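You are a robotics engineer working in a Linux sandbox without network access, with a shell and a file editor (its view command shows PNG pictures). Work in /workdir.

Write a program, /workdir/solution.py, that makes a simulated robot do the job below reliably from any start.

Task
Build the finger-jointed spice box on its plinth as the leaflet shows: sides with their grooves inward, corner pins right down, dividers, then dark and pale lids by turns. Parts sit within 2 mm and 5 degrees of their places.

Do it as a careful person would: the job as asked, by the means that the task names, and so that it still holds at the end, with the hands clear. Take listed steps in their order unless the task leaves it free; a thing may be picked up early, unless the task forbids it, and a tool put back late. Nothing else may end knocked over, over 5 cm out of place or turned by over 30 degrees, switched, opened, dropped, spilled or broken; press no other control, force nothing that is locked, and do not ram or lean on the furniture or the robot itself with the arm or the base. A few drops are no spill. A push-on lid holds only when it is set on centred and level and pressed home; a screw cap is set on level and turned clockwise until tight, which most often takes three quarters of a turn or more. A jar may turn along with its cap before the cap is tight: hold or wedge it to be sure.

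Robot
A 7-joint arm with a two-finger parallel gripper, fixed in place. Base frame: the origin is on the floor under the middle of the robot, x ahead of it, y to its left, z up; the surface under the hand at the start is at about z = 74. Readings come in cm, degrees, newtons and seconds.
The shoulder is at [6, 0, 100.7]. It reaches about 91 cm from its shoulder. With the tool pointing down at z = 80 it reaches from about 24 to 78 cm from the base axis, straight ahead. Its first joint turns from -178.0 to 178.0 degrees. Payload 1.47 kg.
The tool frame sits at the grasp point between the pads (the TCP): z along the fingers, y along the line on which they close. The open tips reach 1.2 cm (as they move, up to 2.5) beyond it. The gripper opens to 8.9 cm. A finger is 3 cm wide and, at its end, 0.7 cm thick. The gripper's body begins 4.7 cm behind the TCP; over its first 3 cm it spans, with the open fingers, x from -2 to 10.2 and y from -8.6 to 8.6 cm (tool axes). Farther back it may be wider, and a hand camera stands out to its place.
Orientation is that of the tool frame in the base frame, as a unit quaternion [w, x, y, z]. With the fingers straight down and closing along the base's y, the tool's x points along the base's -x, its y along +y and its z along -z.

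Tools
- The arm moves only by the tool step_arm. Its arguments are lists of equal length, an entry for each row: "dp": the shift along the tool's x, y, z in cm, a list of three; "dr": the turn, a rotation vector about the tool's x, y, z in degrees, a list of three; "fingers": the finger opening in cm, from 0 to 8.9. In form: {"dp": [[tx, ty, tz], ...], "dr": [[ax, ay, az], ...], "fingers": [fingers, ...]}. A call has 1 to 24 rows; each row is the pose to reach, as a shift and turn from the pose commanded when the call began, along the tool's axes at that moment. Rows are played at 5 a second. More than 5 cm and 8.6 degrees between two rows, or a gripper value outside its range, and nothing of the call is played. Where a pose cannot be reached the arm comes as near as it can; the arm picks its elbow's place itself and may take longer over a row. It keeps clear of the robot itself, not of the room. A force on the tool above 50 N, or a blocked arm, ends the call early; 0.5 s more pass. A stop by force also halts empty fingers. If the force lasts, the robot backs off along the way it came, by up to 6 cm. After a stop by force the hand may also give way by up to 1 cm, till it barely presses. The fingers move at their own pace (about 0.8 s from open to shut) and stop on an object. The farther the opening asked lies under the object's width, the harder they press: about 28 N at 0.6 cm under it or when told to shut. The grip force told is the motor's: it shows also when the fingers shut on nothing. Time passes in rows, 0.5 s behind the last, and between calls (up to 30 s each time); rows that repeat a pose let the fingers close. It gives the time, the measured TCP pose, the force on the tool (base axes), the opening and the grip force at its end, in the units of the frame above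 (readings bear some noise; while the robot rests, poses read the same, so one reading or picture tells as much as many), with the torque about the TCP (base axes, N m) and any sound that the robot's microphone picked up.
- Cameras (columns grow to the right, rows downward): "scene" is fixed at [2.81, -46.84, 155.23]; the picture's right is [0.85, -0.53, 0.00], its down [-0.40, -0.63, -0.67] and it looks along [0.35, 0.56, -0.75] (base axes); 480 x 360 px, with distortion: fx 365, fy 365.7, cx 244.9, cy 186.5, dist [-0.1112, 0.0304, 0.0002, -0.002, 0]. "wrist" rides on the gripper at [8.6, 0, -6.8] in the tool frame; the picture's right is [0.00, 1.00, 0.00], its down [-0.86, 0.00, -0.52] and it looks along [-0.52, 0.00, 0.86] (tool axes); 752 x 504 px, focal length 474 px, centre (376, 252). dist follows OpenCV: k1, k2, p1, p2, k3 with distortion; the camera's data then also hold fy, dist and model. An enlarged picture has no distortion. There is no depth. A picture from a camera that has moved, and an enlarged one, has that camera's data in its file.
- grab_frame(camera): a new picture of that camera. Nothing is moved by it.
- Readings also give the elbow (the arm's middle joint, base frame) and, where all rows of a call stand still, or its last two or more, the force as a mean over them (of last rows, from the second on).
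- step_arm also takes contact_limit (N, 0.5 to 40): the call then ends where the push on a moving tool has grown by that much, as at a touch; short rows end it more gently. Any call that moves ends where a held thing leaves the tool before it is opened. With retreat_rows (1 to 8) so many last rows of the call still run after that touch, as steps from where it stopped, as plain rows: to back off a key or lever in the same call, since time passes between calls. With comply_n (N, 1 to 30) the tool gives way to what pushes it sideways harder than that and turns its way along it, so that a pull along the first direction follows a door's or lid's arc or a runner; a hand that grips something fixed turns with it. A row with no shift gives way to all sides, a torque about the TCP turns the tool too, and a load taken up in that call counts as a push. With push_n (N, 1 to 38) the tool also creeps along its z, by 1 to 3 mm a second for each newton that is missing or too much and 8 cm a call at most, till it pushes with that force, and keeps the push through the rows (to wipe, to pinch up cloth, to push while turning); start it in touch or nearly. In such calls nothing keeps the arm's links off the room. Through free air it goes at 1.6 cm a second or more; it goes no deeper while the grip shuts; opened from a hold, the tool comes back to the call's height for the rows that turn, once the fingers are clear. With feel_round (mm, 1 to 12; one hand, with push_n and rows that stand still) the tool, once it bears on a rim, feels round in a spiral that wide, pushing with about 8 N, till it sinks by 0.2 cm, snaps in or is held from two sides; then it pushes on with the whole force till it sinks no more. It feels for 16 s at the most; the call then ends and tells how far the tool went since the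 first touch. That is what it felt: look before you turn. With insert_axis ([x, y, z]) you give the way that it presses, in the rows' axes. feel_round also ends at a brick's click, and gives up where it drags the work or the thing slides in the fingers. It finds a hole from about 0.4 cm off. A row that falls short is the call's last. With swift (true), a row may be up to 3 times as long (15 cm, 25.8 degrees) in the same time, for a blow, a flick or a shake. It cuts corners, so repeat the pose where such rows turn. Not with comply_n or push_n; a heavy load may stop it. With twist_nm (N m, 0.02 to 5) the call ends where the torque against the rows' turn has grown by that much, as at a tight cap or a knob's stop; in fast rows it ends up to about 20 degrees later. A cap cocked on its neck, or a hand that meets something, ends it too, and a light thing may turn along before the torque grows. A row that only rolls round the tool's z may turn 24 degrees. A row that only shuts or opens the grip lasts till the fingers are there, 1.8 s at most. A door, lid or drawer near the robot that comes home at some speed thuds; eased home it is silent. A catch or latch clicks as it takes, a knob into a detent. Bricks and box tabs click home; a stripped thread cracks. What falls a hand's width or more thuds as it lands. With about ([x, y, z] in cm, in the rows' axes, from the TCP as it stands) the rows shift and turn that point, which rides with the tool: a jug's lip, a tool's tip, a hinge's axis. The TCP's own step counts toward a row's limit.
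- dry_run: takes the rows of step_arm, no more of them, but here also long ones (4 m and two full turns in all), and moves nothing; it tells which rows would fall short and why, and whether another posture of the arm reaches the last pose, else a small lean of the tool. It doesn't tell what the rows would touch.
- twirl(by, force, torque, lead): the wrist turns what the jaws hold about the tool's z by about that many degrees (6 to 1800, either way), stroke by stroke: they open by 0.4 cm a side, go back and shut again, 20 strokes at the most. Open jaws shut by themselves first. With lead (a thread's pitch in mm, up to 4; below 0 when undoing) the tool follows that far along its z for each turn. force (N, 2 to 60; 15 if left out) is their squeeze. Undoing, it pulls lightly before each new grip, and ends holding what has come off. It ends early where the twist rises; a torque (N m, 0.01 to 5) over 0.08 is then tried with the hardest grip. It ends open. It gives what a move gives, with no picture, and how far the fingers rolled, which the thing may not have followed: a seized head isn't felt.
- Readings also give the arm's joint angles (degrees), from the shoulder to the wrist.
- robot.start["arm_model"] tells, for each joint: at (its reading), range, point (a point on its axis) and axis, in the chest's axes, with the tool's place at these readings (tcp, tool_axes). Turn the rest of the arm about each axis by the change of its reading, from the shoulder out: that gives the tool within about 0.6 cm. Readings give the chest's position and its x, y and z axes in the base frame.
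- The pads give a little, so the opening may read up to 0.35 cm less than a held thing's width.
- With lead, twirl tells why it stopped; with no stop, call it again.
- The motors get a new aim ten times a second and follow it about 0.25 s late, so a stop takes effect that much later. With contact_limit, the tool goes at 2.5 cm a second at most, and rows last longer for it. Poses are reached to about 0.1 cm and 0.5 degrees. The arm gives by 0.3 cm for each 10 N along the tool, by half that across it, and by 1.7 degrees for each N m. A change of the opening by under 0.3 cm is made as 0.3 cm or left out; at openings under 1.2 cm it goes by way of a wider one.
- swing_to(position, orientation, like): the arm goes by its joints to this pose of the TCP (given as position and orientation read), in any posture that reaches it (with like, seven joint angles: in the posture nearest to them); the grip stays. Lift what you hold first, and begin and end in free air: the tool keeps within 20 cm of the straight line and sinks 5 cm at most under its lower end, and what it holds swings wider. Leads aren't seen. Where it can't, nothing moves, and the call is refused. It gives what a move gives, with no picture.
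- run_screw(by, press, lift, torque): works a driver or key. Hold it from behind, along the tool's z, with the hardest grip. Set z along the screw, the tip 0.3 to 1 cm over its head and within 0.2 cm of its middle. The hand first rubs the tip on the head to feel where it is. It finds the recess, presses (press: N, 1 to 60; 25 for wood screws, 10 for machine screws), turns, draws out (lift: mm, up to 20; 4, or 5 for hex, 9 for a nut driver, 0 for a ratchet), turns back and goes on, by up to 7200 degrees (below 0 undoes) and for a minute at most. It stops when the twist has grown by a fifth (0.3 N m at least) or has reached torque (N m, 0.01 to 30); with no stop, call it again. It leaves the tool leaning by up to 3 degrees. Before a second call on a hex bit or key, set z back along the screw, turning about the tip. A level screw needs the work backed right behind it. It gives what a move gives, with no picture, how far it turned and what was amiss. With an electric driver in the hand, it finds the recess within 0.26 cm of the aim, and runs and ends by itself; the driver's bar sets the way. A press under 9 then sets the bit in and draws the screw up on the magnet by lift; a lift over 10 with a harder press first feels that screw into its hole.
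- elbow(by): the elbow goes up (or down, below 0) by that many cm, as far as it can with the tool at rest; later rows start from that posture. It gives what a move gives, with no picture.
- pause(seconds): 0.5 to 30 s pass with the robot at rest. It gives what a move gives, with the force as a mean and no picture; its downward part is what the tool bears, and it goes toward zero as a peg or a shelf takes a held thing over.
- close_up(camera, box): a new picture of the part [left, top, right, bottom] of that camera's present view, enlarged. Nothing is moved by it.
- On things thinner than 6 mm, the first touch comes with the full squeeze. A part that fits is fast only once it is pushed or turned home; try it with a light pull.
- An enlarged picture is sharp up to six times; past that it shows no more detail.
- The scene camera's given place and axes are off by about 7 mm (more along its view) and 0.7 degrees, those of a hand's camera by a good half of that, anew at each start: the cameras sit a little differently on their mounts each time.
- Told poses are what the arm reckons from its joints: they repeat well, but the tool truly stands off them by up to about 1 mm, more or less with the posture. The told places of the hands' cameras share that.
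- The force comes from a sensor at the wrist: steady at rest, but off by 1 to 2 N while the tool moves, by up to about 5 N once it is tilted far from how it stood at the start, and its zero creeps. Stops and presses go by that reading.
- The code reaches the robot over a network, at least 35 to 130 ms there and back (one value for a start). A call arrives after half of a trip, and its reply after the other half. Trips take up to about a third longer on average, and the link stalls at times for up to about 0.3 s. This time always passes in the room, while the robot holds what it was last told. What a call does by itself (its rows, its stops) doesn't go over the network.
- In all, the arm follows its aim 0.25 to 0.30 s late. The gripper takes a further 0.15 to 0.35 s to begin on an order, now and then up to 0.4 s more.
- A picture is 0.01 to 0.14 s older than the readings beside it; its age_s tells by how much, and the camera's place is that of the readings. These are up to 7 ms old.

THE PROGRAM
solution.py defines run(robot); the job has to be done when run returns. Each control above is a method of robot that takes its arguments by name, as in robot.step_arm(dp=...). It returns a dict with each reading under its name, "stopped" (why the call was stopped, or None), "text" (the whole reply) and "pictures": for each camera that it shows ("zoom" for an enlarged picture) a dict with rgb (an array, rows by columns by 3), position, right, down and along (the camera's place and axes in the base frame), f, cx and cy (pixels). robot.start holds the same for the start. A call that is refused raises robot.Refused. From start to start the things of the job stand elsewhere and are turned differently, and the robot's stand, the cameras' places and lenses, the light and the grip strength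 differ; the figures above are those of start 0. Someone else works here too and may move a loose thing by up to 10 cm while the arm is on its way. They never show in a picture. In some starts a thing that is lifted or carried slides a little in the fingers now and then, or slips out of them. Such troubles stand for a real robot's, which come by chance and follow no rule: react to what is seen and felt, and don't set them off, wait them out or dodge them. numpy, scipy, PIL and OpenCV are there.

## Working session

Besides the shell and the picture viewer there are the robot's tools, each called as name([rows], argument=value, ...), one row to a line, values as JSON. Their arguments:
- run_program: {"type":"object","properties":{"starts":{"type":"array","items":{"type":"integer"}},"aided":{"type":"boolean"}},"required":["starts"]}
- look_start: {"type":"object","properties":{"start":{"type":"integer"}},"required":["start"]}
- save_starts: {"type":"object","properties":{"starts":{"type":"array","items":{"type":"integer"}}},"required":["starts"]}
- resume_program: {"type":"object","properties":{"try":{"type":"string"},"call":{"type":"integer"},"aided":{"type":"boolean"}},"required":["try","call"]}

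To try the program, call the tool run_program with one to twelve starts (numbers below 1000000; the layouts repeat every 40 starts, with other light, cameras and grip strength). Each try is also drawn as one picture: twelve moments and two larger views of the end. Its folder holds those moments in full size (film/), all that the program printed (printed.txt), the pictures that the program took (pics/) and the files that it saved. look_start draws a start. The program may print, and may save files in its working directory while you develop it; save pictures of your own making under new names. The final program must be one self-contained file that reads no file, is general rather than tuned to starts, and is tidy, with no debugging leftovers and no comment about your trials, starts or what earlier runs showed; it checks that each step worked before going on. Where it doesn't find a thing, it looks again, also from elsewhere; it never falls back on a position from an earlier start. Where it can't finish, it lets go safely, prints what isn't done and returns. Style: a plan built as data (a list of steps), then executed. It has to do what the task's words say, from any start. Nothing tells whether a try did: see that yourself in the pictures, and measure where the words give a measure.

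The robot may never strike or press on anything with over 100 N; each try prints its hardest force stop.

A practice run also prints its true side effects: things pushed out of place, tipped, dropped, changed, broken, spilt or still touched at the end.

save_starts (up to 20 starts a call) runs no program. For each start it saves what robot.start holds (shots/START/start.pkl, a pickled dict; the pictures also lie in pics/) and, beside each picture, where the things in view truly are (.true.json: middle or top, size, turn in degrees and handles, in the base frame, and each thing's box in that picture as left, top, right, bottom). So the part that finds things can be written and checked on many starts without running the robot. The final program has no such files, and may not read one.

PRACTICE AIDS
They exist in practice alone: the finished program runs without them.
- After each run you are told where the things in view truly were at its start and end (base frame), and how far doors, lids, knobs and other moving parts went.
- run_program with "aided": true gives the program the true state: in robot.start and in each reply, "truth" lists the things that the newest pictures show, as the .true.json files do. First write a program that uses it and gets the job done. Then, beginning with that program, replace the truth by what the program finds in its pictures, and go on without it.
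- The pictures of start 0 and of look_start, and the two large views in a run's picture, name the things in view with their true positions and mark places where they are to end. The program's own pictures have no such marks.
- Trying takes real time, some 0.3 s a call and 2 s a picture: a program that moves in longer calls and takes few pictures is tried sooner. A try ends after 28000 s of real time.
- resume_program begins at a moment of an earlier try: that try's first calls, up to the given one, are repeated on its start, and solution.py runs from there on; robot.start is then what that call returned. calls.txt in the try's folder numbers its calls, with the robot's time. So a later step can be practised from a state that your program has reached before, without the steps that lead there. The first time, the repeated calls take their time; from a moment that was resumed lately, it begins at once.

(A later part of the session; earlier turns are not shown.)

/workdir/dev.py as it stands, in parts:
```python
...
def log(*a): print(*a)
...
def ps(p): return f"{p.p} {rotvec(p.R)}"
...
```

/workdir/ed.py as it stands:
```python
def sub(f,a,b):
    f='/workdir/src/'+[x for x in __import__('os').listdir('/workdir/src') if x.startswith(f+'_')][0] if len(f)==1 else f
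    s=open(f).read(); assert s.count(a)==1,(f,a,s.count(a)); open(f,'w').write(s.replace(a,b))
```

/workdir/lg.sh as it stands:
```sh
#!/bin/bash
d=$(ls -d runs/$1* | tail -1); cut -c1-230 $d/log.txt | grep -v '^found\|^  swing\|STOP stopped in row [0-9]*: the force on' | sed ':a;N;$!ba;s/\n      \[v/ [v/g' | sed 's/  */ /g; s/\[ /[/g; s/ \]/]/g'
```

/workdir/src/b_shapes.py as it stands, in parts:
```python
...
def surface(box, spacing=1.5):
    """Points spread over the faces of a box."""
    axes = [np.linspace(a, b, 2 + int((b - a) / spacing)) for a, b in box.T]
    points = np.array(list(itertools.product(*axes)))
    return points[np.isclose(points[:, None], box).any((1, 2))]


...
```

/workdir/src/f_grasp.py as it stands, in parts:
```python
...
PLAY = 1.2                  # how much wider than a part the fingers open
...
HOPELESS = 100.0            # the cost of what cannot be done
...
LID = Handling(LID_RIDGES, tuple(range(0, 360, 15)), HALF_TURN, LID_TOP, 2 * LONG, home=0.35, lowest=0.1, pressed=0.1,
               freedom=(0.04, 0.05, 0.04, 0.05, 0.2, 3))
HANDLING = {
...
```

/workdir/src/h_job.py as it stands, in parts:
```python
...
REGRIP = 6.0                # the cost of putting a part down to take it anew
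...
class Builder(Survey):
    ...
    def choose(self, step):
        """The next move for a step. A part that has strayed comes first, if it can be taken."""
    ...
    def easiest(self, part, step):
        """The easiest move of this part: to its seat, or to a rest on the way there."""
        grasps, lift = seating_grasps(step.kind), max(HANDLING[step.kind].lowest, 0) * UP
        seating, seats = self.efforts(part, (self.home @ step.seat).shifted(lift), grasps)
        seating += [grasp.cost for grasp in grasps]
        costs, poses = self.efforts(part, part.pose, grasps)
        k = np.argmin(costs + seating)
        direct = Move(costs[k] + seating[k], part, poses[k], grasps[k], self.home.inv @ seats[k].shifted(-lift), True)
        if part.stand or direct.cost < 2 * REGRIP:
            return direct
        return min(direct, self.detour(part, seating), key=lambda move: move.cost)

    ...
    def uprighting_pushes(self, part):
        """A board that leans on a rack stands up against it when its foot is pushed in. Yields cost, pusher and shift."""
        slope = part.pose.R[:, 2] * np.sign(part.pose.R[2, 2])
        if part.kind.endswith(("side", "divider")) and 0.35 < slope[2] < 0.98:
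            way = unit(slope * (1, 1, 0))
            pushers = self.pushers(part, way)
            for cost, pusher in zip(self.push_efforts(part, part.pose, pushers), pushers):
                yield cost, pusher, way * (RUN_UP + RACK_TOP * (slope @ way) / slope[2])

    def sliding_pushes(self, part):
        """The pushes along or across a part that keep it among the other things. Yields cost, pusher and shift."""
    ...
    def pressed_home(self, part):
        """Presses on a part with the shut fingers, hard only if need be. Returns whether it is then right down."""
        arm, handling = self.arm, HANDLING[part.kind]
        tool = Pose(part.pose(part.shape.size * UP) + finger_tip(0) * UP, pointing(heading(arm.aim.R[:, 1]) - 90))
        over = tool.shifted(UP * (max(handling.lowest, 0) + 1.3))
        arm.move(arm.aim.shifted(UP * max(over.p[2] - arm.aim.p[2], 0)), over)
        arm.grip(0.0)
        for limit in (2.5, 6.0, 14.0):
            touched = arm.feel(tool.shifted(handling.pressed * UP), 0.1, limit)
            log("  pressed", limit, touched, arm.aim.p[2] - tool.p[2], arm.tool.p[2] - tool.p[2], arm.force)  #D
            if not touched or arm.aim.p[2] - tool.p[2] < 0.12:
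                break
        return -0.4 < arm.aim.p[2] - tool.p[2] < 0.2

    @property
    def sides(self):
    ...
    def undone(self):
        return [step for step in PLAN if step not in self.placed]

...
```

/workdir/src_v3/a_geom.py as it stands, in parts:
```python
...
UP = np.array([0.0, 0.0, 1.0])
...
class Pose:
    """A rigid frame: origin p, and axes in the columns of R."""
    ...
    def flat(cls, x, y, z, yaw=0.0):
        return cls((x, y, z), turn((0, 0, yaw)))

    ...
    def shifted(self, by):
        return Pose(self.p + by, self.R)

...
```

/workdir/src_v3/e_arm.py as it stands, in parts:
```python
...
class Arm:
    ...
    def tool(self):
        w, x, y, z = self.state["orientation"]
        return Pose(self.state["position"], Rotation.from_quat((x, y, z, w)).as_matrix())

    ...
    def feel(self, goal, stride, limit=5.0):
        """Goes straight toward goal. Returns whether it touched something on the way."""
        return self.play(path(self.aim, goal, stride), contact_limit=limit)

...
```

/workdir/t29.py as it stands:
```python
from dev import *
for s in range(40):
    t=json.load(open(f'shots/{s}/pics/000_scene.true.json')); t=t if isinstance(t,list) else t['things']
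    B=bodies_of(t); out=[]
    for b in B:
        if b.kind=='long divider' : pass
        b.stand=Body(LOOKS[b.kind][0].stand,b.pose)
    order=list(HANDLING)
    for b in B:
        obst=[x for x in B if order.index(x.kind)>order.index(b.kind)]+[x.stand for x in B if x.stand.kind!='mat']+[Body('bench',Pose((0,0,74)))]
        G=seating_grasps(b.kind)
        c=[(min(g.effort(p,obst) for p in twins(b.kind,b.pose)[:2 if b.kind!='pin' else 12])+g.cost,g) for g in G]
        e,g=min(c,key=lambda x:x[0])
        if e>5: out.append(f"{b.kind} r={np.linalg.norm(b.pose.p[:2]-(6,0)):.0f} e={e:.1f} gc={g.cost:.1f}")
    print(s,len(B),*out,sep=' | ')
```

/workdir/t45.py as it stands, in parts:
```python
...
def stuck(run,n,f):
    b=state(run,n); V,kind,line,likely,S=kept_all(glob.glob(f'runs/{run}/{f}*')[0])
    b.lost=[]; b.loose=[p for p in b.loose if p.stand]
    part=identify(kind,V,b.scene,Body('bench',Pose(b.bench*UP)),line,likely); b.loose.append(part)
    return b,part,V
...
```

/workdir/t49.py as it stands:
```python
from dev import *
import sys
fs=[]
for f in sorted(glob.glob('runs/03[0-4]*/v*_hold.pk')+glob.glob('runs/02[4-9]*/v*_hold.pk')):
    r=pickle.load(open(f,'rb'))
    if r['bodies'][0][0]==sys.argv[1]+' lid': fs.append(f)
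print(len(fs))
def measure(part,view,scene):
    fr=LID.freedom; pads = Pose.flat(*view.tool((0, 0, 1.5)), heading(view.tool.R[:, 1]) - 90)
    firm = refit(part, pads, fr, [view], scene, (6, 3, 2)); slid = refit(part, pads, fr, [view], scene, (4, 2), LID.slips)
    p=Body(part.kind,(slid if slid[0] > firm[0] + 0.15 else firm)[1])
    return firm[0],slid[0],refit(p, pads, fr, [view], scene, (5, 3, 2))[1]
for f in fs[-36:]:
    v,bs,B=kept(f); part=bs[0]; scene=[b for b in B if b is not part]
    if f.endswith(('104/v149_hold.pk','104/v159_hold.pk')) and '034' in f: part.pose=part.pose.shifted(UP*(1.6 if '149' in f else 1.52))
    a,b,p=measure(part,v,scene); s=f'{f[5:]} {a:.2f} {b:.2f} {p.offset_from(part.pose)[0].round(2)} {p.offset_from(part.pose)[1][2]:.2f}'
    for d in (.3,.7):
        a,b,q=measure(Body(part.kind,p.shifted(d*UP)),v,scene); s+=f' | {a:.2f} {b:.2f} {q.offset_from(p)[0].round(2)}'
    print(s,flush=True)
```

View /workdir/pics/a.png

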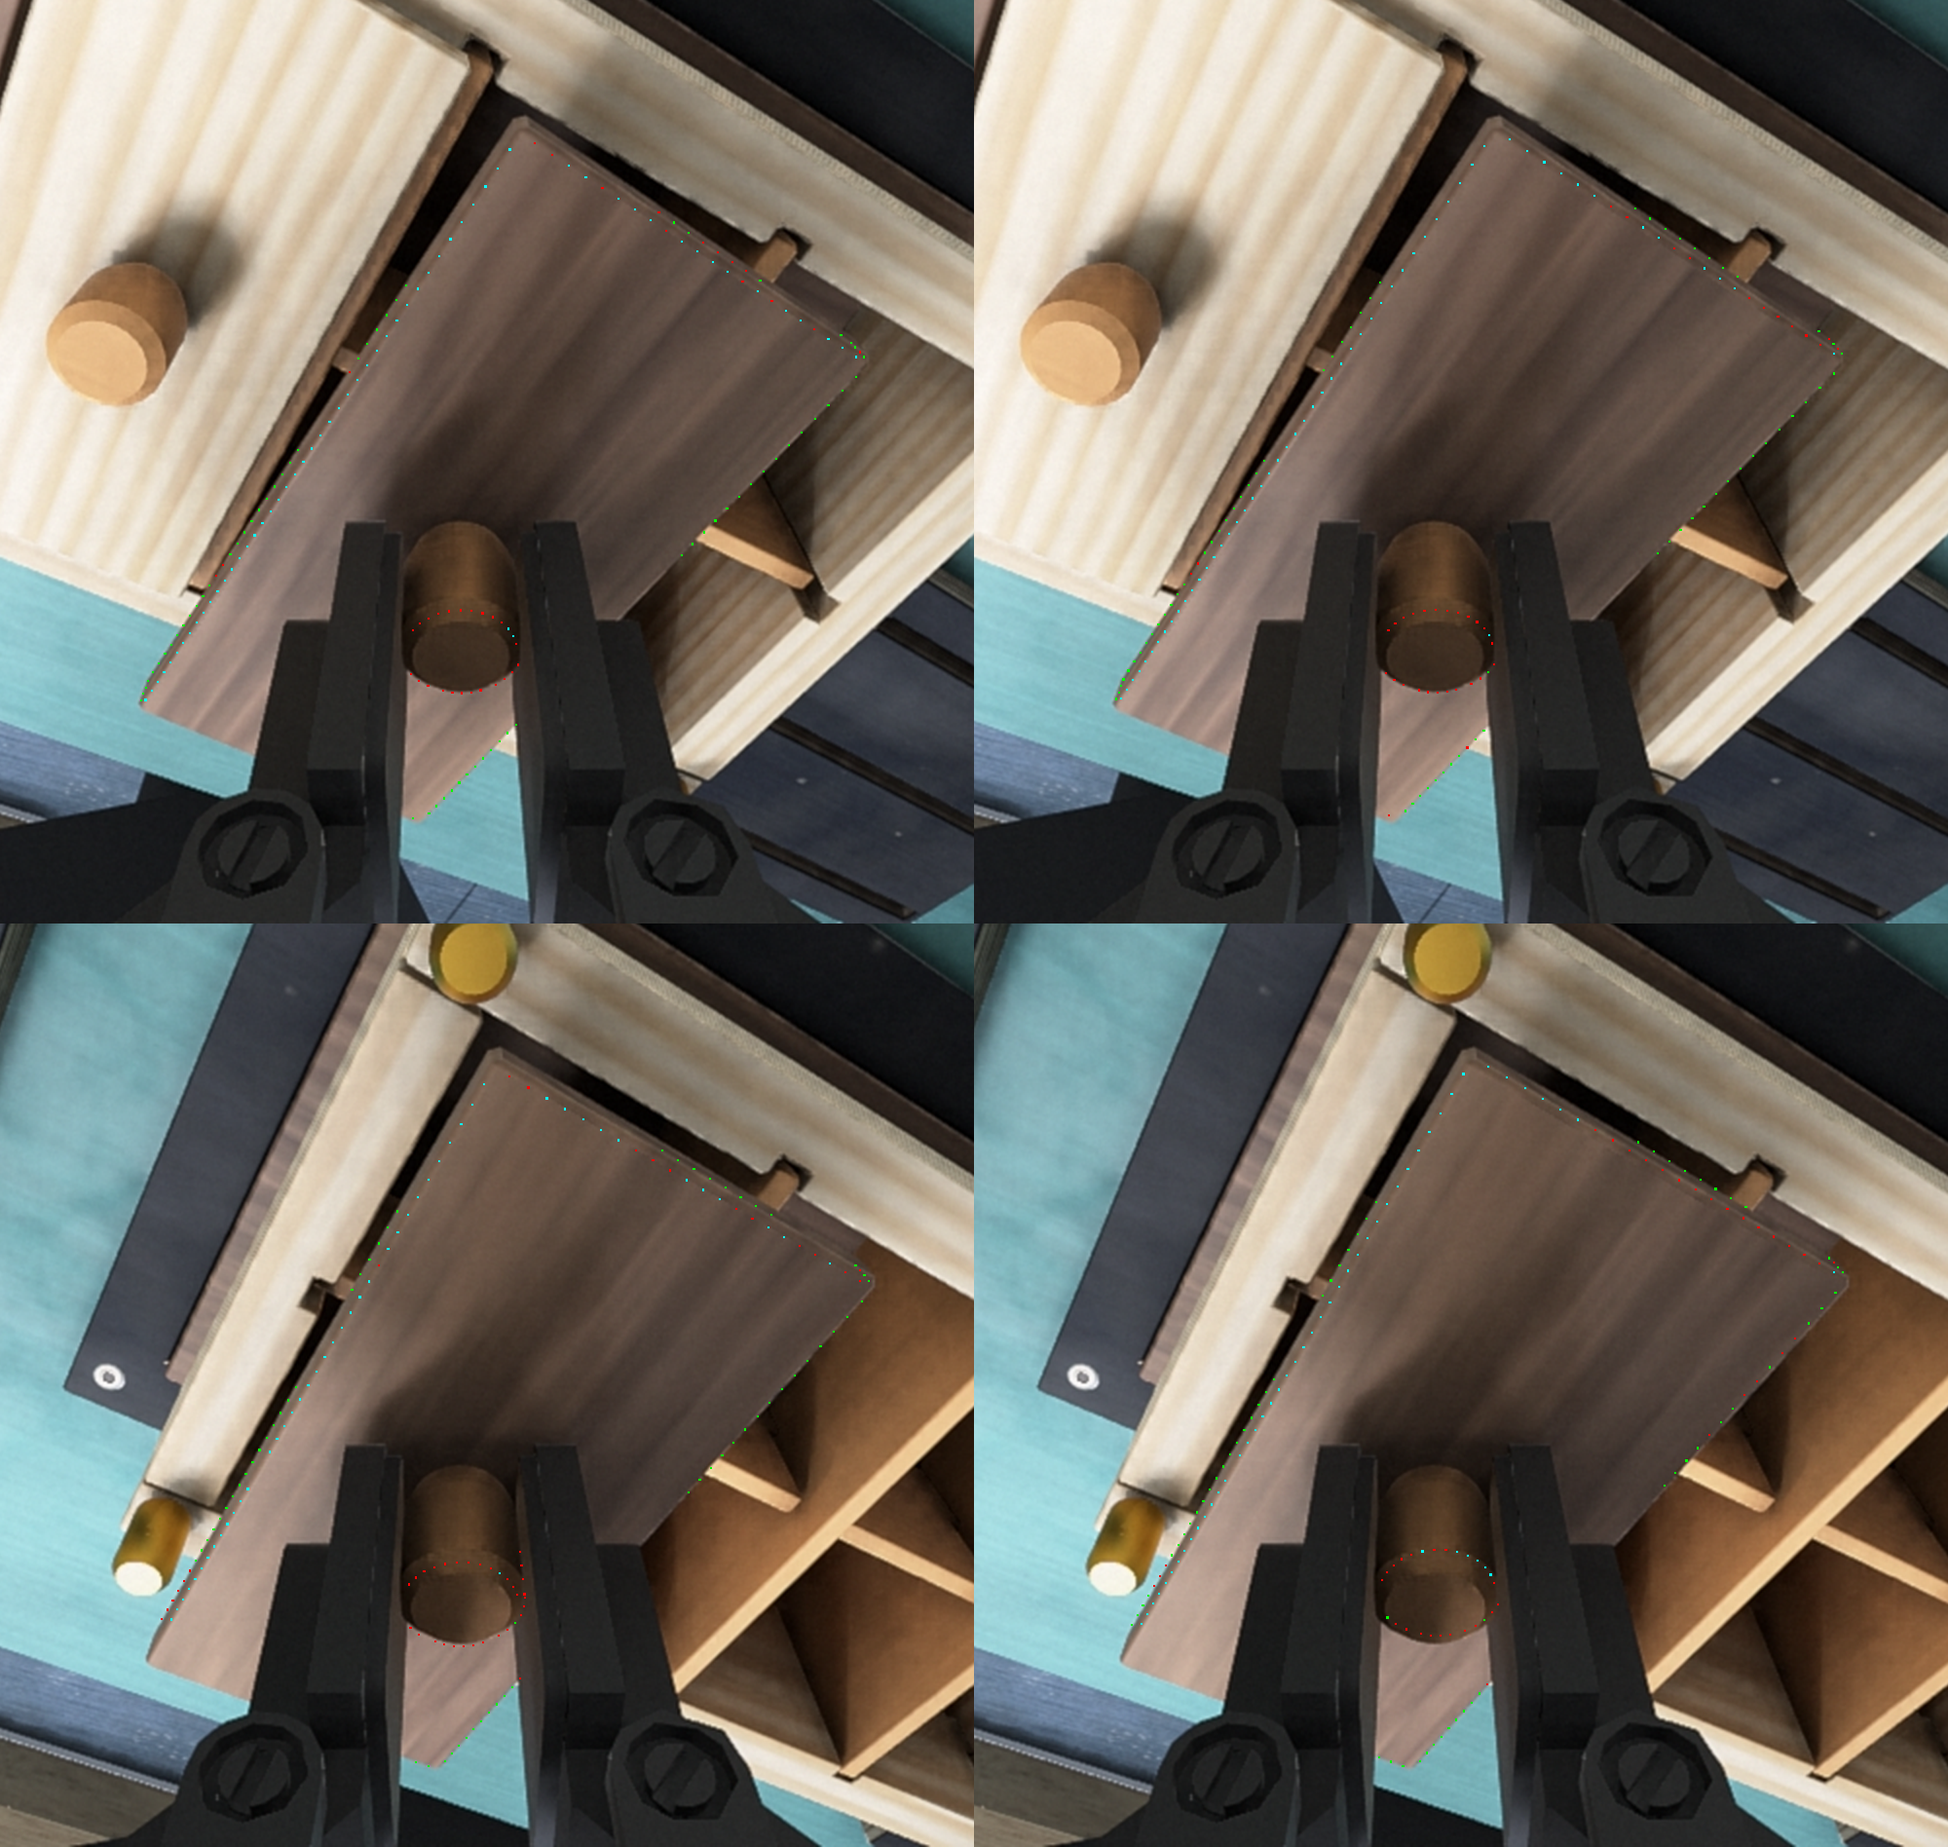

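```bash
cd /workdir && export OMP_NUM_THREADS=1 && cat > p3.py <<'EOF'
from ed import sub
sub('f','''               freedom=(0.04, 0.05, 0.04, 0.05, 0.2, 3))''','''               freedom=(0.04, 0.05, 0.04, 0.05, 0.2, 3),
               slips=tuple(Pose.flat(0, 0, -drop, yaw) for drop in np.arange(0, 1.1, 0.15) for yaw in range(-8, 9, 2)))''')
sub('h','''            touched = arm.feel(tool.shifted(handling.pressed * UP), 0.1, limit)
            log("  pressed", limit, touched, arm.aim.p[2] - tool.p[2], arm.tool.p[2] - tool.p[2], arm.force)  #D
            if not touched or arm.aim.p[2] - tool.p[2] < 0.12:
                break
        return -0.4 < arm.aim.p[2] - tool.p[2] < 0.2
''','''            touched = arm.feel(tool.shifted(handling.pressed * UP), 0.1, limit)
            height = arm.tool.p[2] - tool.p[2]
            log("  pressed", limit, touched, arm.aim.p[2] - tool.p[2], height, arm.force)  #D
            if not touched or height < 0.13:
                break
        return -0.4 < height < 0.21
''')
sub('h','''        if part.stand or direct.cost < 2 * REGRIP:
''','''        if direct.cost < (HOPELESS if part.stand else 2 * REGRIP):
''')
sub('h','''        """A board that leans on a rack stands up against it when its foot is pushed in. Yields cost, pusher and shift."""
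        slope = part.pose.R[:, 2] * np.sign(part.pose.R[2, 2])
        if part.kind.endswith(("side", "divider")) and 0.35 < slope[2] < 0.98:
''','''        """A board that leans on a rack stands up against it when its foot is pushed in. Yields cost, pusher and shift."""
        slope, foot = part.pose.R[:, 2] * np.sign(part.pose.R[2, 2]), part.pose(part.shape.corners)[:, 2].min()
        if part.kind.endswith(("side", "divider")) and 0.35 < slope[2] < 0.98 and foot < self.bench + 0.5:
''')
EOF
python3 p3.py; sed -i 's/part.pose=part.pose.shifted(UP\*(1.6 if .149. in f else 1.52))/part.pose=part.pose@(Pose((.03,.03,-1.6),turn((0,0,.27))) if "149" in f else Pose((.04,.06,-1.52),turn((0,0,.14)))).inv/; s/for d in (.3,.7):/for d,y in ((.35,3),(.7,-5)):/; s/p.shifted(d\*UP)/p@Pose.flat(0,0,d,y)/; s/{q.offset_from(p)\[0\].round(2)}/{q.offset_from(p)[0].round(2)} {q.offset_from(p)[1][2]:.1f}/' t49.py
(timeout 570 python3 t49.py dark > o0.txt 2>&1 & timeout 570 python3 t49.py pale > o1.txt 2>&1; wait); cat o0.txt o1.txt
```

```text
18
024_start57/v101_hold.pk 0.57 0.59 [-0.   -0.02  0.07] -1.02 | 0.32 0.60 [-0.05  0.02  0.03] -0.0 | 0.28 0.61 [0. 0. 0.] 0.0
024_start57/v111_hold.pk 0.73 0.74 [ 0.01 -0.    0.  ] 0.08 | 0.42 0.74 [ 0. -0.  0.] 0.0 | 0.28 0.75 [ 0. -0.  0.] -0.0
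024_start58/v087_hold.pk 0.64 0.69 [-0.    0.02  0.07] -0.19 | 0.45 0.69 [0. 0. 0.] 0.0 | 0.26 0.71 [0.01 0.01 0.02] 0.1
024_start58/v097_hold.pk 0.71 0.71 [0.04 0.03 0.07] -0.27 | 0.39 0.74 [0.01 0.01 0.03] 0.0 | 0.21 0.70 [0.01 0.01 0.03] 0.0
024_start59/v077_hold.pk 0.69 0.69 [0.02 0.02 0.07] -0.27 | 0.34 0.69 [0.   0.   0.01] 0.0 | 0.22 0.70 [ 0. -0. -0.] 0.0
024_start59/v087_hold.pk 0.72 0.72 [0.05 0.01 0.02] -0.02 | 0.40 0.73 [0.01 0.01 0.01] 0.0 | 0.23 0.79 [0.01 0.01 0.04] 0.1
025_start60/v095_hold.pk 0.81 0.81 [-0.   -0.01  0.04] -0.21 | 0.44 0.82 [-0.   -0.01  0.02] 0.1 | 0.37 0.81 [-0.   -0.02  0.03] 0.1
025_start60/v108_hold.pk 0.81 0.83 [ 0. -0. -0.] -0.05 | 0.56 0.82 [-0. -0.  0.] -0.0 | 0.38 0.81 [ 0.    0.   -0.01] -0.0
030_start110/v082_hold.pk 0.67 0.69 [0.05 0.07 0.06] 0.17 | 0.35 0.69 [0.   0.   0.01] 0.0 | 0.26 0.75 [0.01 0.01 0.03] 0.0
030_start110/v092_hold.pk 0.74 0.74 [0.03 0.02 0.04] -0.12 | 0.32 0.74 [0.   0.   0.01] 0.1 | 0.24 0.74 [0.01 0.01 0.02] 0.0
030_start136/v138_hold.pk 0.59 0.55 [0.05 0.01 0.02] -0.01 | 0.34 0.68 [0.01 0.01 0.02] -0.0 | 0.28 0.71 [0.01 0.01 0.04] -0.1
030_start136/v153_hold.pk 0.74 0.76 [0.01 0.06 0.02] 0.56 | 0.36 0.75 [-0.   -0.   -0.01] 0.0 | 0.32 0.78 [-0.  0.  0.] -0.0
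034_start101/v121_hold.pk 0.64 0.65 [-0.    0.02  0.05] -0.11 | 0.48 0.65 [-0. -0. -0.] 0.0 | 0.23 0.65 [0. 0. 0.] 0.0
034_start101/v136_hold.pk 0.66 0.61 [0.05 0.01 0.04] -0.05 | 0.32 0.68 [0.01 0.01 0.02] 0.1 | 0.21 0.71 [0.01 0.01 0.03] 0.1
034_start104/v149_hold.pk 0.65 0.65 [0.01 0.05 0.04] -0.04 | 0.42 0.67 [0.   0.   0.01] 0.1 | 0.25 0.67 [0.   0.01 0.02] 0.1
034_start104/v159_hold.pk 0.31 0.70 [-0.01  0.02 -0.4 ] -2.91 | 0.32 0.68 [0.   0.01 0.01] 0.1 | 0.25 0.73 [0. 0. 0.] 0.0
034_start63/v157_hold.pk 0.66 0.66 [0.04 0.06 0.07] 0.07 | 0.32 0.66 [0.   0.01 0.02] -0.0 | 0.20 0.72 [0.01 0.01 0.03] -0.0
034_start63/v167_hold.pk 0.78 0.79 [-0.   -0.01  0.  ] 0.07 | 0.31 0.80 [ 0.  0. -0.] -0.0 | 0.19 0.83 [ 0.  0. -0.] 0.0
18
024_start57/v106_hold.pk 0.71 0.71 [0. 0. 0.] 0.03 | 0.27 0.71 [ 0. -0. -0.] 0.0 | 0.19 0.71 [0. 0. 0.] 0.0
024_start57/v116_hold.pk 0.83 0.83 [ 0. -0. -0.] 0.00 | 0.25 0.82 [ 0. -0. -0.] -0.0 | 0.22 0.82 [ 0.  0. -0.] 0.0
024_start58/v092_hold.pk 0.53 0.55 [0. 0. 0.] -0.00 | 0.53 0.55 [-0.03  0.1   0.27] 1.1 | 0.25 0.54 [0.01 0.07 0.02] 0.5
024_start58/v102_hold.pk 0.79 0.80 [ 0. -0.  0.] -0.02 | 0.37 0.81 [-0. -0. -0.] 0.0 | 0.18 0.79 [-0. -0. -0.] 0.0
024_start59/v082_hold.pk 0.71 0.71 [-0. -0.  0.] 0.00 | 0.35 0.71 [ 0.   -0.   -0.01] -0.0 | 0.18 0.72 [0. 0. 0.] -0.0
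024_start59/v092_hold.pk 0.85 0.89 [ 0.  0. -0.] -0.00 | 0.33 0.88 [-0.  0.  0.] -0.0 | 0.19 0.91 [-0.   -0.    0.01] 0.0
025_start60/v100_hold.pk 0.74 0.73 [0. 0. 0.] 0.01 | 0.37 0.74 [0. 0. 0.] 0.0 | 0.21 0.74 [0.   0.   0.01] -0.0
025_start60/v118_hold.pk 0.70 0.72 [-0.   -0.    0.02] -0.03 | 0.34 0.72 [-0.   -0.    0.01] -0.0 | 0.25 0.76 [-0.   -0.    0.02] -0.0
030_start110/v087_hold.pk 0.69 0.69 [0. 0. 0.] 0.01 | 0.32 0.69 [0. 0. 0.] 0.0 | 0.16 0.70 [0. 0. 0.] 0.0
030_start110/v097_hold.pk 0.86 0.86 [0. 0. 0.] 0.02 | 0.35 0.86 [0. 0. 0.] 0.0 | 0.16 0.86 [0. 0. 0.] 0.0
030_start136/v143_hold.pk 0.69 0.69 [0. 0. 0.] 0.00 | 0.30 0.71 [ 0.  0. -0.] -0.0 | 0.20 0.70 [ 0.  0. -0.] -0.0
030_start136/v163_hold.pk 0.78 0.79 [-0.  0.  0.] -0.00 | 0.34 0.78 [-0.  0.  0.] 0.0 | 0.15 0.79 [ 0.  0. -0.] 0.0
034_start101/v131_hold.pk 0.66 0.66 [ 0. -0.  0.] 0.04 | 0.25 0.66 [ 0. -0. -0.] 0.0 | 0.16 0.66 [0. 0. 0.] 0.0
034_start101/v146_hold.pk 0.82 0.83 [-0.  0.  0.] 0.01 | 0.18 0.83 [-0.  0.  0.] 0.0 | 0.14 0.83 [ 0.  0. -0.] 0.0
034_start104/v154_hold.pk 0.67 0.68 [ 0.   -0.   -0.01] 0.01 | 0.31 0.70 [ 0. -0. -0.] 0.0 | 0.14 0.70 [0. 0. 0.] -0.0
034_start104/v164_hold.pk 0.80 0.81 [ 0. -0. -0.] -0.01 | 0.24 0.81 [ 0. -0. -0.] -0.0 | 0.29 0.81 [-0.  0.  0.] 0.0
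034_start63/v162_hold.pk 0.71 0.71 [ 0. -0. -0.] 0.01 | 0.30 0.73 [ 0. -0. -0.] 0.0 | 0.18 0.71 [0. 0. 0.] -0.0
034_start63/v177_hold.pk 0.83 0.83 [ 0. -0. -0.] -0.01 | 0.41 0.84 [0. 0. 0.] 0.0 | 0.21 0.83 [0. 0. 0.] -0.0
```

```bash
cd /workdir && ./lg.sh 034_start101 | awk '/== far long/{f=1} /== corner pin 1/{f=0} f' | grep -v "(state" | cut -c1-200; echo; ./lg.sh 034_start63 | awk '/== near long/{f=1} /== left short/{f=0} /== cross divider 1/{f=1} /== cross divider 2/{f=0} f' | grep -v "(state\|inspect" | cut -c1-200
```

```text
== far long side 73.6
choice 0.5 True [45.03 47.12 74.27] [-0. -0. 85.3] grasp [-0. -0. 6.22] [180. -0. 0.] 1.4 goal [0. -5.9 -0.] [0. -0. 0.]
 sight 0.98 [0.01 -0.02 0.07] [0.1 -0. -0.05] [v005]
 sight 0.98 [-0.01 0. -0.02] [0.12 0.05 -0.04] [v006]
 gripped 1.4 27.9 [0. 0.2 0.2] [v007]
 lined up [0. 0. 0.] [0. 0. 0.]
 hold 0.97 0.86 [0.03 -0.03 0.01] [0. -0.06 -0.04]
 box [-0.02 0.03] -0.022 [v008]
 hold 0.97 0.68 [0.01 0. -0.01] [0. -0.09 -0.01]
 box [-0.03 0.02] -0.034 [v009]
 hold 0.98 0.68 [0.03 0. 0.02] [0. -0.14 0.]
 box [-0.07 0.01] -0.113 [v010]
 ledge 0.016 [-0.1 0. 0.] aim-tool [-0. 0. -0.02]
 slid [-0.2 0. -0.7] [-0.04 0. 0.09]
 inspect [-0.11 -0.1]1.0 [v011]
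== near long side 122.6
choice 0.8 True [50.8 46.64 74.27] [0. 0. 85.3] grasp [-0. -0. 6.22] [180. -0. 0.] 1.4 goal [0. 5.9 0.] [-0. -0. 180.]
 sight 0.95 [0.05 0.07 0.06] [0.09 -0.05 -0.07] [v012]
 sight 0.95 [0.02 -0. 0.03] [0.09 -0.1 -0.06] [v013]
 gripped 1.4 27.7 [-0.3 0. 0.1] [v014]
 lined up [0. 0. 0.] [0. 0. 0.]
 hold 0.61 0.27 [0.02 -0.03 -0.03] [0. -0.02 0.01]
 box [0.03 0.05] 0.024 [v015]
 hold 0.56 0.52 [0.03 -0. 0.01] [-0. -0.13 0.01]
 box [0.02 0.01] 0.088 [v016]
 hold 0.85 0.67 [-0.01 0. -0.01] [0. 0.03 -0.03]
 box [0.08 0.] 0.018 [v017]
 ledge 0.012 [-0.6 0.1 1.1] aim-tool [-0.04 -0. -0.06]
 slid [-0.5 0.5 -1.1] [0.01 0.02 0.1]
 inspect [-0.1 -0.07]1.0 [0.09 -0.]0.9 [v018]
== left short side 172.9
choice 5.6 True [33.73 48.03 74.28] [-0. -0. 85.1] grasp [-0. -0. 6.22] [180. -0. 0.] 1.4 goal [11.45 -0. -0.] [0. -0. 90.]
 sight 0.95 [0.01 0.04 0.04] [0.09 0.02 0.12] [v019]
 sight 0.97 [-0.01 0.02 -0.] [0.13 0. 0.02] [v020]
 gripped 1.4 27.9 [-0.2 0.2 0.1] [v021]
 lined up [-0.01 -0.09 0.] [-0.12 0.11 0.]
 hold 0.91 0.89 [-0.01 -0.01 -0.02] [-0.01 0.15 -0.09]
 box [0.02 -0.01] 0.027 [v022]
 hold 0.95 0.88 [-0. 0. 0.] [-0.01 0.02 -0.04]
 box [0.01 -0.03] 0.093 [v023]
 hold 0.94 0.85 [0. 0. 0.01] [-0.01 -0.03 -0.02]
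 box [0.01 -0.01] 0.036 [v024]
 ledge -0.004 [0. 0.2 0.7] aim-tool [-0.03 0. -0.03]
 slid [-0.4 0.4 -0.1] [-0.03 0.03 0.06]
 inspect [-0.15 -0.11]1.0 [0.06 -0.03]0.9 [0.09 -0.12]1.0 [v025]
== right short side 226.1
choice 0.2 True [39.35 47.57 74.24] [-0. -0. 85.3] grasp [-0. -0. 6.22] [180. -0. 0.] 1.4 goal [-11.45 0. 0.] [-0. -0. -90.]
 sight 0.95 [0.01 -0.01 0.04] [0.1 -0.01 -0.03] [v026]
 sight 0.97 [-0.03 0.02 0.02] [0.11 0.09 0.04] [v027]
 gripped 1.4 27.5 [-0.1 -0.2 0.1] [v028]
INJECT short side lift 2
TROUBLE injected drop
DROPPED short side [39.36 47.5 91.49] in box frame [32.27 7.5 15.37]
== right short side 248.1
 examine short side [41.95 47.22 73.82] [v029]
 identify [(0.9, 0.65), (0.9, 0.65), (0.9, 0.65), (0.91, 0.65), (0.21, 0.02)]
 level 0.906 0.918 0.749
 truth [([46.9, 26.8, 79.3], 180.0, 0), ([41.8, 47.3, 76.5], 85.0, 90)]
 inspect [-0.14 -0.11]0.9 [0.06 -0.03]0.9 [0.09 -0.12]1.0 [v030]
choice 31.3 False [38.83 47.5 76.38] [71.4 65.8 65.8] grasp [0.4 1.95 3.] [84.9 35.2 35.2] 6.0 goal [32.72 36.18 80.92] [-65.7 71.6 65.9]
 sight 0.99 [-0.04 0.08 -0.02] [0.02 0.09 0.14] [v031]
 sight 0.99 [0. -0.02 0.01] [0.09 0.02 0.17] [v032]
 gripped 5.98 27.8 [-0.4 0.7 -0.7] [v033]
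 put down 0 0.029 [-2.4 0.1 0.7] 5.98
== right short side 359.0
 examine short side [32.95 39.13 73.82] [v034]
 identify [(0.9, 0.24), (0.9, 0.24), (0.9, 0.24), (0.9, 0.24), (0.9, 0.24)]
 level 0.898 0.902 0.165
 truth [([46.9, 26.8, 79.3], 180.0, 0), ([32.9, 39.2, 81.0], -4.0, 90)]
 inspect [-0.11 -0.11]1.0 [0.08 -0.04]0.9 [0.11 -0.14]1.0 [v035]
choice 14.5 True [32.7 36.21 80.88] [-66.1 71.3 66.1] grasp [-0.84 0. 6.44] [163.1 -0. 76.1] 1.4 goal [-11.45 0. 0.] [-0. -0. -90.]
 sight 0.69 [0.03 -0.02 0.17] [0.12 -0.02 -0.05] [v036]
 sight 0.59 [0.02 0.01 -0.01] [0.01 -0.07 0.09] [v037]
 gripped 1.4 28.0 [-0.3 -0.3 2.] [v038]
 lined up [0.04 -0.11 0.] [0.04 0.08 0.]
 hold 0.74 0.78 [-0.08 -0.01 -0.06] [-0. 0.15 -0.03]
 box [0.02 0.02] 0.043 [v039]
 hold 0.73 0.75 [0.01 0. -0.01] [-0. -0. -0.01]
 box [0.03 0.01] -0.023 [v040]
 hold 0.8 0.84 [0. -0.01 0.] [0. -0.02 0.04]
 box [0.02 -0.01] -0.013 [v041]
 ledge 0.092 [-2.3 0.2 0.5] aim-tool [0.01 0.01 -0.01]
 slid [-2.2 0.7 0.2] [-0.03 -1.48 0.17]
TROUBLE the side does not slide in
== right short side 471.5
 put down 0 0.046 [-0.3 0.7 -1.] 1.4
 examine short side [33.74 48.08 73.82] [v042]
 identify [(0.98, 0.29), (0.39, 0.23), (0.51, 0.24), (0.98, 0.29), (0.98, 0.29)]
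 level 0.979 0.978 0.296
 truth [([46.9, 26.8, 79.3], 180.0, 0), ([33.7, 48.1, 77.4], 86.0, 0)]
 inspect [-0.09 -0.14]1.0 [0.09 -0.04]0.9 [0.13 -0.14]1.0 [v043]
choice 0.2 True [33.74 48.03 74.31] [-0. 0. 85.6] grasp [-0. -0. 6.22] [180. -0. 0.] 1.4 goal [-11.45 0. 0.] [-0. -0. -90.]
 sight 0.95 [0.04 0.03 0.01] [0.09 -0. -0.05] [v044]
 sight 0.97 [-0. 0.01 0.02] [0.1 0.06 -0.06] [v045]
 gripped 1.4 28.1 [0.1 0.3 0.5] [v046]
 lined up [0.08 -0.1 0.] [0.04 0.09 0.]
 hold 0.89 0.63 [0. -0.02 0.] [-0. 0.12 -0.01]
 box [0.02 0.03] -0.065 [v047]
 hold 0.89 0.87 [-0. -0. 0.] [-0. 0.09 0.01]
 box [0.03 0.06] -0.04 [v048]
 hold 0.93 0.62 [0. -0. 0.01] [-0.01 -0.01 -0.02]
 box [0.04 0.02] -0.036 [v049]
 ledge 0.043 [-0.4 -0.1 0.7] aim-tool [-0.03 0.04 -0.02]
 slid [0.6 -0.2 3.] [-0.02 -0.02 0.12]
 inspect [-0.06 -0.18]1.0 [0.11 -0.04]1.0 [0.13 -0.15]1.0 [-0.05 -0.07]1.0 [v050]

== near long side 122.7
choice 0.8 True [47.46 38.54 74.31] [0. 0. 95.6] grasp [-0. -0. 6.22] [180. -0. 0.] 1.4 goal [0. 5.9 -0.] [0. -0. 180.]
 sight 1.0 [0.01 0.05 0.02] [0.11 -0.11 -0.04] [v011]
 sight 0.98 [0.04 0.01 0.06] [0.12 -0.2 -0.01] [v012]
 gripped 1.4 27.9 [0. -0.6 0.2] [v013]
INJECT long side lift 4
 SOUND : thud
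TROUBLE injected drop
DROPPED long side [47.38 38.54 91.69] in box frame [33.18 -5.71 15.5]
== near long side 146.9
 examine long side [49.66 38.83 73.89] [v014]
 identify [(0.97, 0.63), (0.97, 0.63), (0.97, 0.63), (0.97, 0.63), (0.31, 0.05)]
 level 0.968 0.967 0.102
 truth [([47.7, 5.3, 79.3], 90.0, 0), ([49.7, 38.7, 76.5], 95.0, 90)]
choice 34.2 False [46.61 38.47 76.37] [66.7 73.2 73.2] grasp [-2.82 2.6 3.] [-29.6 110.4 -110.4] 6.0 goal [42.94 26.12 86.46] [-73.1 66.6 73.5]
 sight 0.93 [0.02 0.02 0.05] [0. 0. 0.13] [v016]
 sight 0.89 [-0.01 0.03 -0.02] [0.01 -0.11 -0.05] [v017]
 gripped 6.44 28.1 [2.7 -0.3 0.]
TROUBLE the fingers missed the long side
== near long side 236.9
 examine long side [49.43 38.82 73.89] [v018]
 identify [(0.95, 0.72), (0.95, 0.72), (0.95, 0.72), (0.95, 0.72), (0.95, 0.72)]
 level 0.951 0.95 0.046
 truth [([47.7, 5.3, 79.3], 90.0, 0), ([49.6, 38.6, 76.5], 95.0, 90)]
choice 34.9 False [46.55 38.44 76.4] [66.6 73.3 73.3] grasp [2.65 2.6 3.] [-29.6 110.4 -110.4] 6.0 goal [42.94 26.12 86.46] [-73.1 66.6 73.5]
 sight 0.91 [0.02 -0.07 -0.] [-0.03 -0.05 0.2] [v020]
 sight 0.84 [-0.01 0.06 0.02] [-0.14 0.06 -0.12] [v021]
 gripped 6.44 28.2 [2.1 0. 0.4]
TROUBLE the fingers missed the long side
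== near long side 332.3
 examine long side [49.39 38.82 73.89] [v022]
 identify [(0.95, 0.72), (0.95, 0.72), (0.95, 0.72), (0.95, 0.72), (0.95, 0.72)]
 level 0.948 0.948 0.046
 truth [([47.7, 5.3, 79.3], 90.0, 0), ([49.6, 38.6, 76.5], 95.0, 90)]
choice 35.0 False [46.5 38.44 76.4] [66.6 73.3 73.3] grasp [-2.65 2.6 3.] [87.8 -23.5 -23.5] 6.0 goal [46.3 50.37 86.6] [73.7 -66.6 73.]
 sight 0.95 [-0.06 -0.09 -0.03] [-0.03 -0.04 -0.1] [v024]
 sight 0.88 [0.02 0.05 0.01] [0.09 -0.02 0.13] [v025]
 gripped 6.44 27.3 [2.8 1.3 0.7]
TROUBLE the fingers missed the long side
== near long side 420.1
 examine long side [49.28 38.66 73.89] [v026]
 identify [(0.96, 0.71), (0.96, 0.71), (0.96, 0.71), (0.96, 0.71), (0.96, 0.71)]
 level 0.956 0.956 0.163
 truth [([47.7, 5.3, 79.3], 90.0, 0), ([49.5, 38.5, 76.5], 95.0, 90)]
choice 100.4 True [46.4 38.32 76.38] [66.6 73.2 73.2] grasp [0. 0. 6.22] [0. 180. 0.] 1.4 goal [0. 5.9 -0.] [0. -0. 180.]
 shove 9.79 [48.06 52.69 78.88] [-121.1 -133.1 -0.] [0.52 -5.48 0.]
 behind [-0.04 0.03 -0.02] [-0.4 -0.7 0.5]
 shoved [0.51 -5.52 -0.01] [-0.5 -0.1 0.5]
== near long side 522.5
 examine long side [49.79 33.59 73.89] [v028]
 identify [(0.95, 0.74), (0.95, 0.74), (0.95, 0.74), (0.95, 0.74), (0.95, 0.74)]
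 level 0.951 0.951 0.149
 truth [([47.7, 5.3, 79.3], 90.0, 0), ([50.0, 33.5, 76.5], 95.0, 90)]
choice 35.7 False [46.89 33.35 76.4] [66.6 73.3 73.3] grasp [-8.54 1.99 3.] [-29.6 110.4 -110.4] 6.0 goal [42.94 26.12 86.46] [-73.1 66.6 73.5]
 sight 0.82 [0.23 -0.03 0.01] [0.05 -0.01 -0.13] [v030]
 sight 0.85 [-0.22 0.07 0.] [0.02 -0.01 0.13] [v031]
 gripped 6.01 27.8 [-0.7 -0.3 0.8] [v032]
 put down 0 -0.017 [0.2 0. -0.2] 6.01
== near long side 629.5
 examine long side [42.56 27.75 73.89] [v033]
 identify [(0.91, 0.16), (0.91, 0.16), (0.66, 0.2), (0.91, 0.16), (0.91, 0.16)]
 level 0.914 0.915 0.115
 truth [([47.7, 5.3, 79.3], 90.0, 0), ([42.5, 29.1, 86.5], -175.0, 90)]
choice 8.8 True [42.72 26.18 86.46] [-73.2 66.7 73.2] grasp [-0.61 0. 6.62] [173.9 -0. 46.6] 1.4 goal [0. 5.9 -0.] [0. -0. 180.]
 sight 0.52 [0.05 -0.07 0.02] [-1.19 -0.04 0.01] [v035]
 sight 0.67 [0.07 -0.01 -0.1] [-0.16 -0.08 0.05] [v036]
 gripped 1.4 27.6 [0.6 -0.1 0.5] [v037]
 lined up [0. 0. 0.] [0. 0. 0.]
 hold 0.87 0.78 [-0.03 0.02 -0.02] [-0. 0.03 -0.01]
 box [-0.02 -0.07] -0.085 [v038]
 hold 0.88 0.76 [-0. -0. -0.01] [0. 0.02 0.]
 box [-0.01 -0.07] -0.045 [v039]
 hold 1.0 0.76 [0.01 0. 0.03] [0. -0.06 -0.]
 box [-0.01 -0.03] -0.007 [v040]
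 ledge -0.075 [-0.4 -0.8 -0.2] aim-tool [-0.02 -0. -0.]
 slid [-0.6 -1. 0.3] [-0.07 0.02 -0.01]
== cross divider 1 1646.6
choice 0.2 True [25.28 -20.67 74.29] [-0. -0. 103.9] grasp [0. 0. 5.68] [0. 180. 0.] 0.5 goal [0. 0. 0.5] [0. 0. 90.]
 sight 1.0 [-0.07 -0.02 0.02] [0. 0.01 0.02] [v110]
 sight 0.99 [-0.03 -0. 0.04] [0. 0.07 -0.] [v111]
 gripped 0.47 26.7 [0. 0.1 0.5] [v112]
INJECT cross divider carry 2
 SOUND : thud
TROUBLE injected drop
DROPPED cross divider [35.74 -4.13 91.41] in box frame [-9.47 6.02 15.22]
== cross divider 1 1673.5
 examine cross divider [29.64 -11.58 73.89] [v113]
 identify [(0.93, 0.51), (0.22, 0.38), (0.93, 0.51), (0.93, 0.51), (0.17, -0.13)]
 truth [([29.9, -11.0, 77.4], -57.0, 90), ([29.9, -19.7, 77.2], -76.0, 1), ([34.7, -18.5, 77.2], -76.0, 4)]
choice 48.7 False [27.57 -12.45 77.34] [-97.1 17.6 -72.1] grasp [4.05 -2.23 2.75] [-80.9 -46.7 46.7] 5.5 goal [24.17 -16.15 79.85] [79.4 -62.1 79.5]
 sight 0.99 [0.09 0.01 0.04] [-0.05 0.03 0.22] [v115]
 sight 0.96 [-0.06 -0.01 0.] [-0.07 0. -0.16] [v116]
 gripped 6.08 28.0 [0.3 -0.5 1.8]
TROUBLE the fingers missed the cross divider
== cross divider 1 1771.4
 examine cross divider [30.32 -11.06 73.89] [v117]
 identify [(0.9, 0.62), (0.26, -1.5), (0.39, 0.56), (0.9, 0.62), (0.9, 0.62)]
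 truth [([30.1, -10.7, 77.3], -56.0, 90), ([30.2, -19.6, 77.2], -75.0, 3), ([34.8, -18.5, 77.2], -75.0, 4)]
choice 57.5 False [27.77 -12.22 77.25] [-96.6 17.3 -70.4] grasp [1.56 -2.47 2.75] [-84.9 -35.2 35.2] 5.5 goal [24.17 -16.15 79.85] [79.4 -62.1 79.5]
 sight 1.0 [-0.03 0.03 0.02] [0.03 -0.07 0.02] [v119]
 sight 0.93 [-0. -0.03 -0.01] [-0.37 0.16 -0.01] [v120]
 gripped 5.5 27.8 [-0.1 -0.2 0.4] [v121]
 put down 0 -0.07 [0.3 -0.6 1.2] 5.5
== cross divider 1 1879.0
 examine cross divider [24.96 -18.8 73.89] [v122]
 identify [(0.98, 0.21), (0.98, 0.21), (0.98, 0.21), (0.98, 0.21), (0.98, 0.21)]
 level 0.982 0.985 0.273
 truth [([24.9, -18.9, 79.9], -76.0, 90), ([30.0, -19.7, 77.1], -75.0, 0), ([34.7, -18.6, 77.1], -75.0, 0)]
choice 25.7 False [24.19 -16.12 79.8] [58.7 75.4 -58.7] grasp [-3.59 0. 6.09] [0. 150. 0.] 0.5 goal [25.32 -20.77 74.36] [-0.1 0.1 104.]
 sight 1.0 [-0.07 -0.01 0.1] [-0.27 -0.02 -0.13] [v124]
 sight 0.97 [-0.17 0.01 0.19] [0.2 0.01 0.07] [v125]
 gripped 0.47 27.0 [0.3 0.2 -0.4] [v126]
 put down 0 1.59 [0.1 0.1 0.4] 0.47
 put down 0.1 1.61 [-0.2 0. 0.5] 0.47
 put down -0.1 1.5 [-0.5 -0.1 0.1] 0.47
 put down 0.2 1.63 [-0.2 0. 0.4] 0.47
 put down -0.2 1.61 [-0.1 -0.1 0.1] 0.47
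 put down 0.3 1.62 [0. 0.5 0.6] 0.47
 put down -0.3 1.62 [-0.2 0.2 0.4] 0.47
 put down 0.4 1.63 [-0.4 0. 0.4] 0.47
 put down -0.4 1.64 [-0.7 -0.1 0.1] 0.47
 put down 0.55 1.62 [-0.3 0.1 0.7] 0.47
 put down -0.55 1.62 [-0.2 0.1 0.4] 0.47
TROUBLE the cross divider does not go into its stand
== cross divider 1 2017.9
 put down 0 1.5 [-0.6 -0.1 -0.2] 0.47
 put down 0.1 1.57 [0. 0.2 0.5] 0.51
 put down -0.1 1.5 [0.1 0.2 0.2] 0.47
 put down 0.2 1.62 [-0.1 0.1 0.5] 0.47
 put down -0.2 1.59 [-0.3 0.2 0.8] 0.47
 put down 0.3 1.62 [0.1 0. 0.2] 0.47
 put down -0.3 1.62 [0. 0. 0.8] 0.47
 put down 0.4 1.61 [0. 0. 0.2] 0.47
 put down -0.4 1.63 [0. 0. 0.6] 0.47
 put down 0.55 1.62 [-0.3 0. 0.2] 0.47
 put down -0.55 1.65 [-0.2 0.2 0.1] 0.47
 examine cross divider [25.84 -20.56 73.89] [v127]
 identify [(1.0, 0.35), (1.0, 0.35), (1.0, 0.35), (1.0, 0.35), (1.0, 0.35)]
 level 0.998 0.998 0.175
 truth [([25.8, -20.6, 78.5], -76.0, 0), ([30.0, -19.7, 77.1], -76.0, 0), ([34.6, -18.6, 77.1], -76.0, 0)]
choice 0.2 True [25.78 -20.53 75.68] [-0. -0. 104.] grasp [0. 0. 5.68] [0. 180. 0.] 0.5 goal [0. 0. 0.5] [0. 0. 90.]
 sight 0.95 [-0.06 -0. 0.04] [-0. 0. -0.02] [v129]
 sight 0.94 [-0.01 -0. 0.04] [-0. 0.01 -0.01] [v130]
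 gripped 0.47 26.7 [0. 0.2 0.3] [v131]
 lined up [0.06 -0.05 0.] [-0.03 -0.05 0.]
 box [-0.02 -0.] 0.089 [v132]
 lowered (0, 0, 0) 1.872 [-0.4 0. -0.2] [0.0, -0.03, -0.05] aim-tool [0.01 0.01 -0.02]
 pressed 2.5 True -0.023 -0.017 [0.2 0. 0.5]
```

```bash
cd /workdir && export OMP_NUM_THREADS=1 && cat > p4.py <<'EOF'
from ed import sub
sub('f','''    tips = np.vstack([surface(box, 0.2) for box in fingers[:2]])
''','''    tips = np.vstack([surface(box, 0.2) for box in fingers[:2]])
    tips = tips[tips[:, 2] == tips[:, 2].max()]
    shutting = (tips - np.sign(tips) * (0, PLAY / 3, 0))[np.abs(tips[:, 1]) < width / 2 + 0.3]
''')
sub('f','''[tips[tips[:, 2] == tips[:, 2].max()]]))''','''[tips, shutting]))''')
EOF
python3 p4.py; grep -n "^== \|(state\|examine" runs/034_start64/log.txt | grep -A3 "cross divider [12]" | head -20;  grep -n "^== \|(state\|examine" runs/034_start63/log.txt | grep -A2 "near long\|cross divider 1" | head -40
```

```text
498:== cross divider 1 1518.9
499:  (state 19)
511:== cross divider 1 1545.5
512:  (state 20)
517:  examine cross divider [35.14 22.77 73.86]      [v113]
541:== cross divider 2 1674.0
542:  (state 21)
547:  examine cross divider [35.15 22.64 73.86]      [v120]
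560:== cross divider 2 1767.7
561:  (state 22)
566:  examine cross divider [35.13 22.64 73.86]      [v122]
579:== cross divider 2 1864.2
580:  (state 23)
585:  examine cross divider [38.23 25.29 73.86]      [v124]
590:  examine cross divider [38.81 25.76 74.87]      [v125]
--
615:== cross divider 2 2048.3
616:  (state 24)
621:  examine cross divider [41.07 27.75 73.86]      [v129]
637:== cross divider 2 2110.0
54:== near long side 122.7
55:  (state 1)
68:== near long side 146.9
69:  (state 2)
74:  examine long side [49.66 38.83 73.89]      [v014]
90:== near long side 236.9
91:  (state 3)
96:  examine long side [49.43 38.82 73.89]      [v018]
112:== near long side 332.3
113:  (state 4)
118:  examine long side [49.39 38.82 73.89]      [v022]
134:== near long side 420.1
135:  (state 5)
140:  examine long side [49.28 38.66 73.89]      [v026]
153:== near long side 522.5
154:  (state 6)
159:  examine long side [49.79 33.59 73.89]      [v028]
177:== near long side 629.5
178:  (state 7)
183:  examine long side [42.56 27.75 73.89]      [v033]
--
511:== cross divider 1 1646.6
512:  (state 20)
525:== cross divider 1 1673.5
526:  (state 21)
531:  examine cross divider [ 29.64 -11.58  73.89]      [v113]
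546:== cross divider 1 1771.4
547:  (state 22)
551:  examine cross divider [ 30.32 -11.06  73.89]      [v117]
568:== cross divider 1 1879.0
569:  (state 23)
573:  examine cross divider [ 24.96 -18.8   73.89]      [v122]
612:== cross divider 1 2017.9
613:  (state 24)
639:  examine cross divider [ 25.84 -20.56  73.89]      [v127]
```

```bash
cd /workdir && export OMP_NUM_THREADS=1 && cat > t50.py <<'EOF'
from t45 import *
import time
for c in (('034_start64',20,'v113'),('034_start64',21,'v120'),('034_start63',2,'v014'),('034_start63',21,'v113')):
    b,part,V=stuck(*c); t=time.time(); step=b.undone[0]
    m=b.choose(step); print(c,step.name,'stray' if m.part is part else 'standing',round(time.time()-t,1))
    if m.cost>=HOPELESS:
        P=sorted([*b.uprighting_pushes(part),*b.sliding_pushes(part)],key=lambda p:p[0])
        for c,p,sh in P[:3]: print('  ',round(c,1),ps(part.pose@p.pose),sh)
EOF
(timeout 550 python3 t29.py > o0.txt 2>&1 & timeout 550 python3 t50.py; wait); grep "e=" o0.txt
```

```text
  identify [(1.0, 0.54), (1.0, 0.54), (1.0, 0.54), (1.0, 0.54), (0.23, -0.05)]
choice 0.6 True [40.957 27.629 74.265] [  0.      0.    130.425] grasp [0.    0.    5.684] [  0. 180.   0.] 0.5 goal [0.  0.  0.5] [-0.  0. 90.]
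('034_start64', 20, 'v113') cross divider 1 standing 65.3
  identify [(1.0, 0.62), (0.67, 0.55), (1.0, 0.62), (0.67, 0.54), (1.0, 0.61)]
choice 9.3 False [37.251 24.495 74.273] [  0.     -0.    130.392] grasp [-1.     0.     6.884] [  0. 180.   0.] 0.5 goal [33.648 21.407 74.284] [ -0.031   0.011 130.372]
('034_start64', 21, 'v120') cross divider 2 standing 93.3
  identify [(0.97, 0.63), (0.97, 0.63), (0.97, 0.63), (0.97, 0.63), (0.31, 0.05)]
  level 0.9677818680772465 0.9672935182493965 0.10210671089700199
choice 52.2 False [46.61  38.472 76.366] [66.705 73.152 73.152] grasp [-8.21   2.141  3.   ] [   0.     127.279 -127.279] 6.0 goal [44.764 38.28  76.432] [ 71.755 -65.048 -65.436]
('034_start63', 2, 'v014') near long side stray 11.5
  identify [(0.93, 0.51), (0.22, 0.38), (0.93, 0.51), (0.93, 0.51), (0.17, -0.13)]
choice 57.2 False [ 27.57  -12.448  77.344] [-97.058  17.585 -72.133] grasp [ 1.559 -2.47   2.75 ] [-84.923 -35.176  35.176] 5.5 goal [ 24.173 -16.152  79.85 ] [ 79.37  -62.058  79.473]
('034_start63', 21, 'v113') cross divider 1 stray 30.4
2 | 16 | long divider r=77 e=6.0 gc=4.0
5 | 14 | long divider r=78 e=6.0 gc=4.0
11 | 16 | long divider r=79 e=6.0 gc=4.0
13 | 15 | long divider r=78 e=8.1 gc=5.0
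16 | 16 | long divider r=79 e=11.3 gc=6.8
24 | 16 | long divider r=79 e=7.1 gc=4.0
28 | 16 | long divider r=79 e=8.0 gc=5.0
38 | 16 | pale lid r=82 e=5.8 gc=4.0
```

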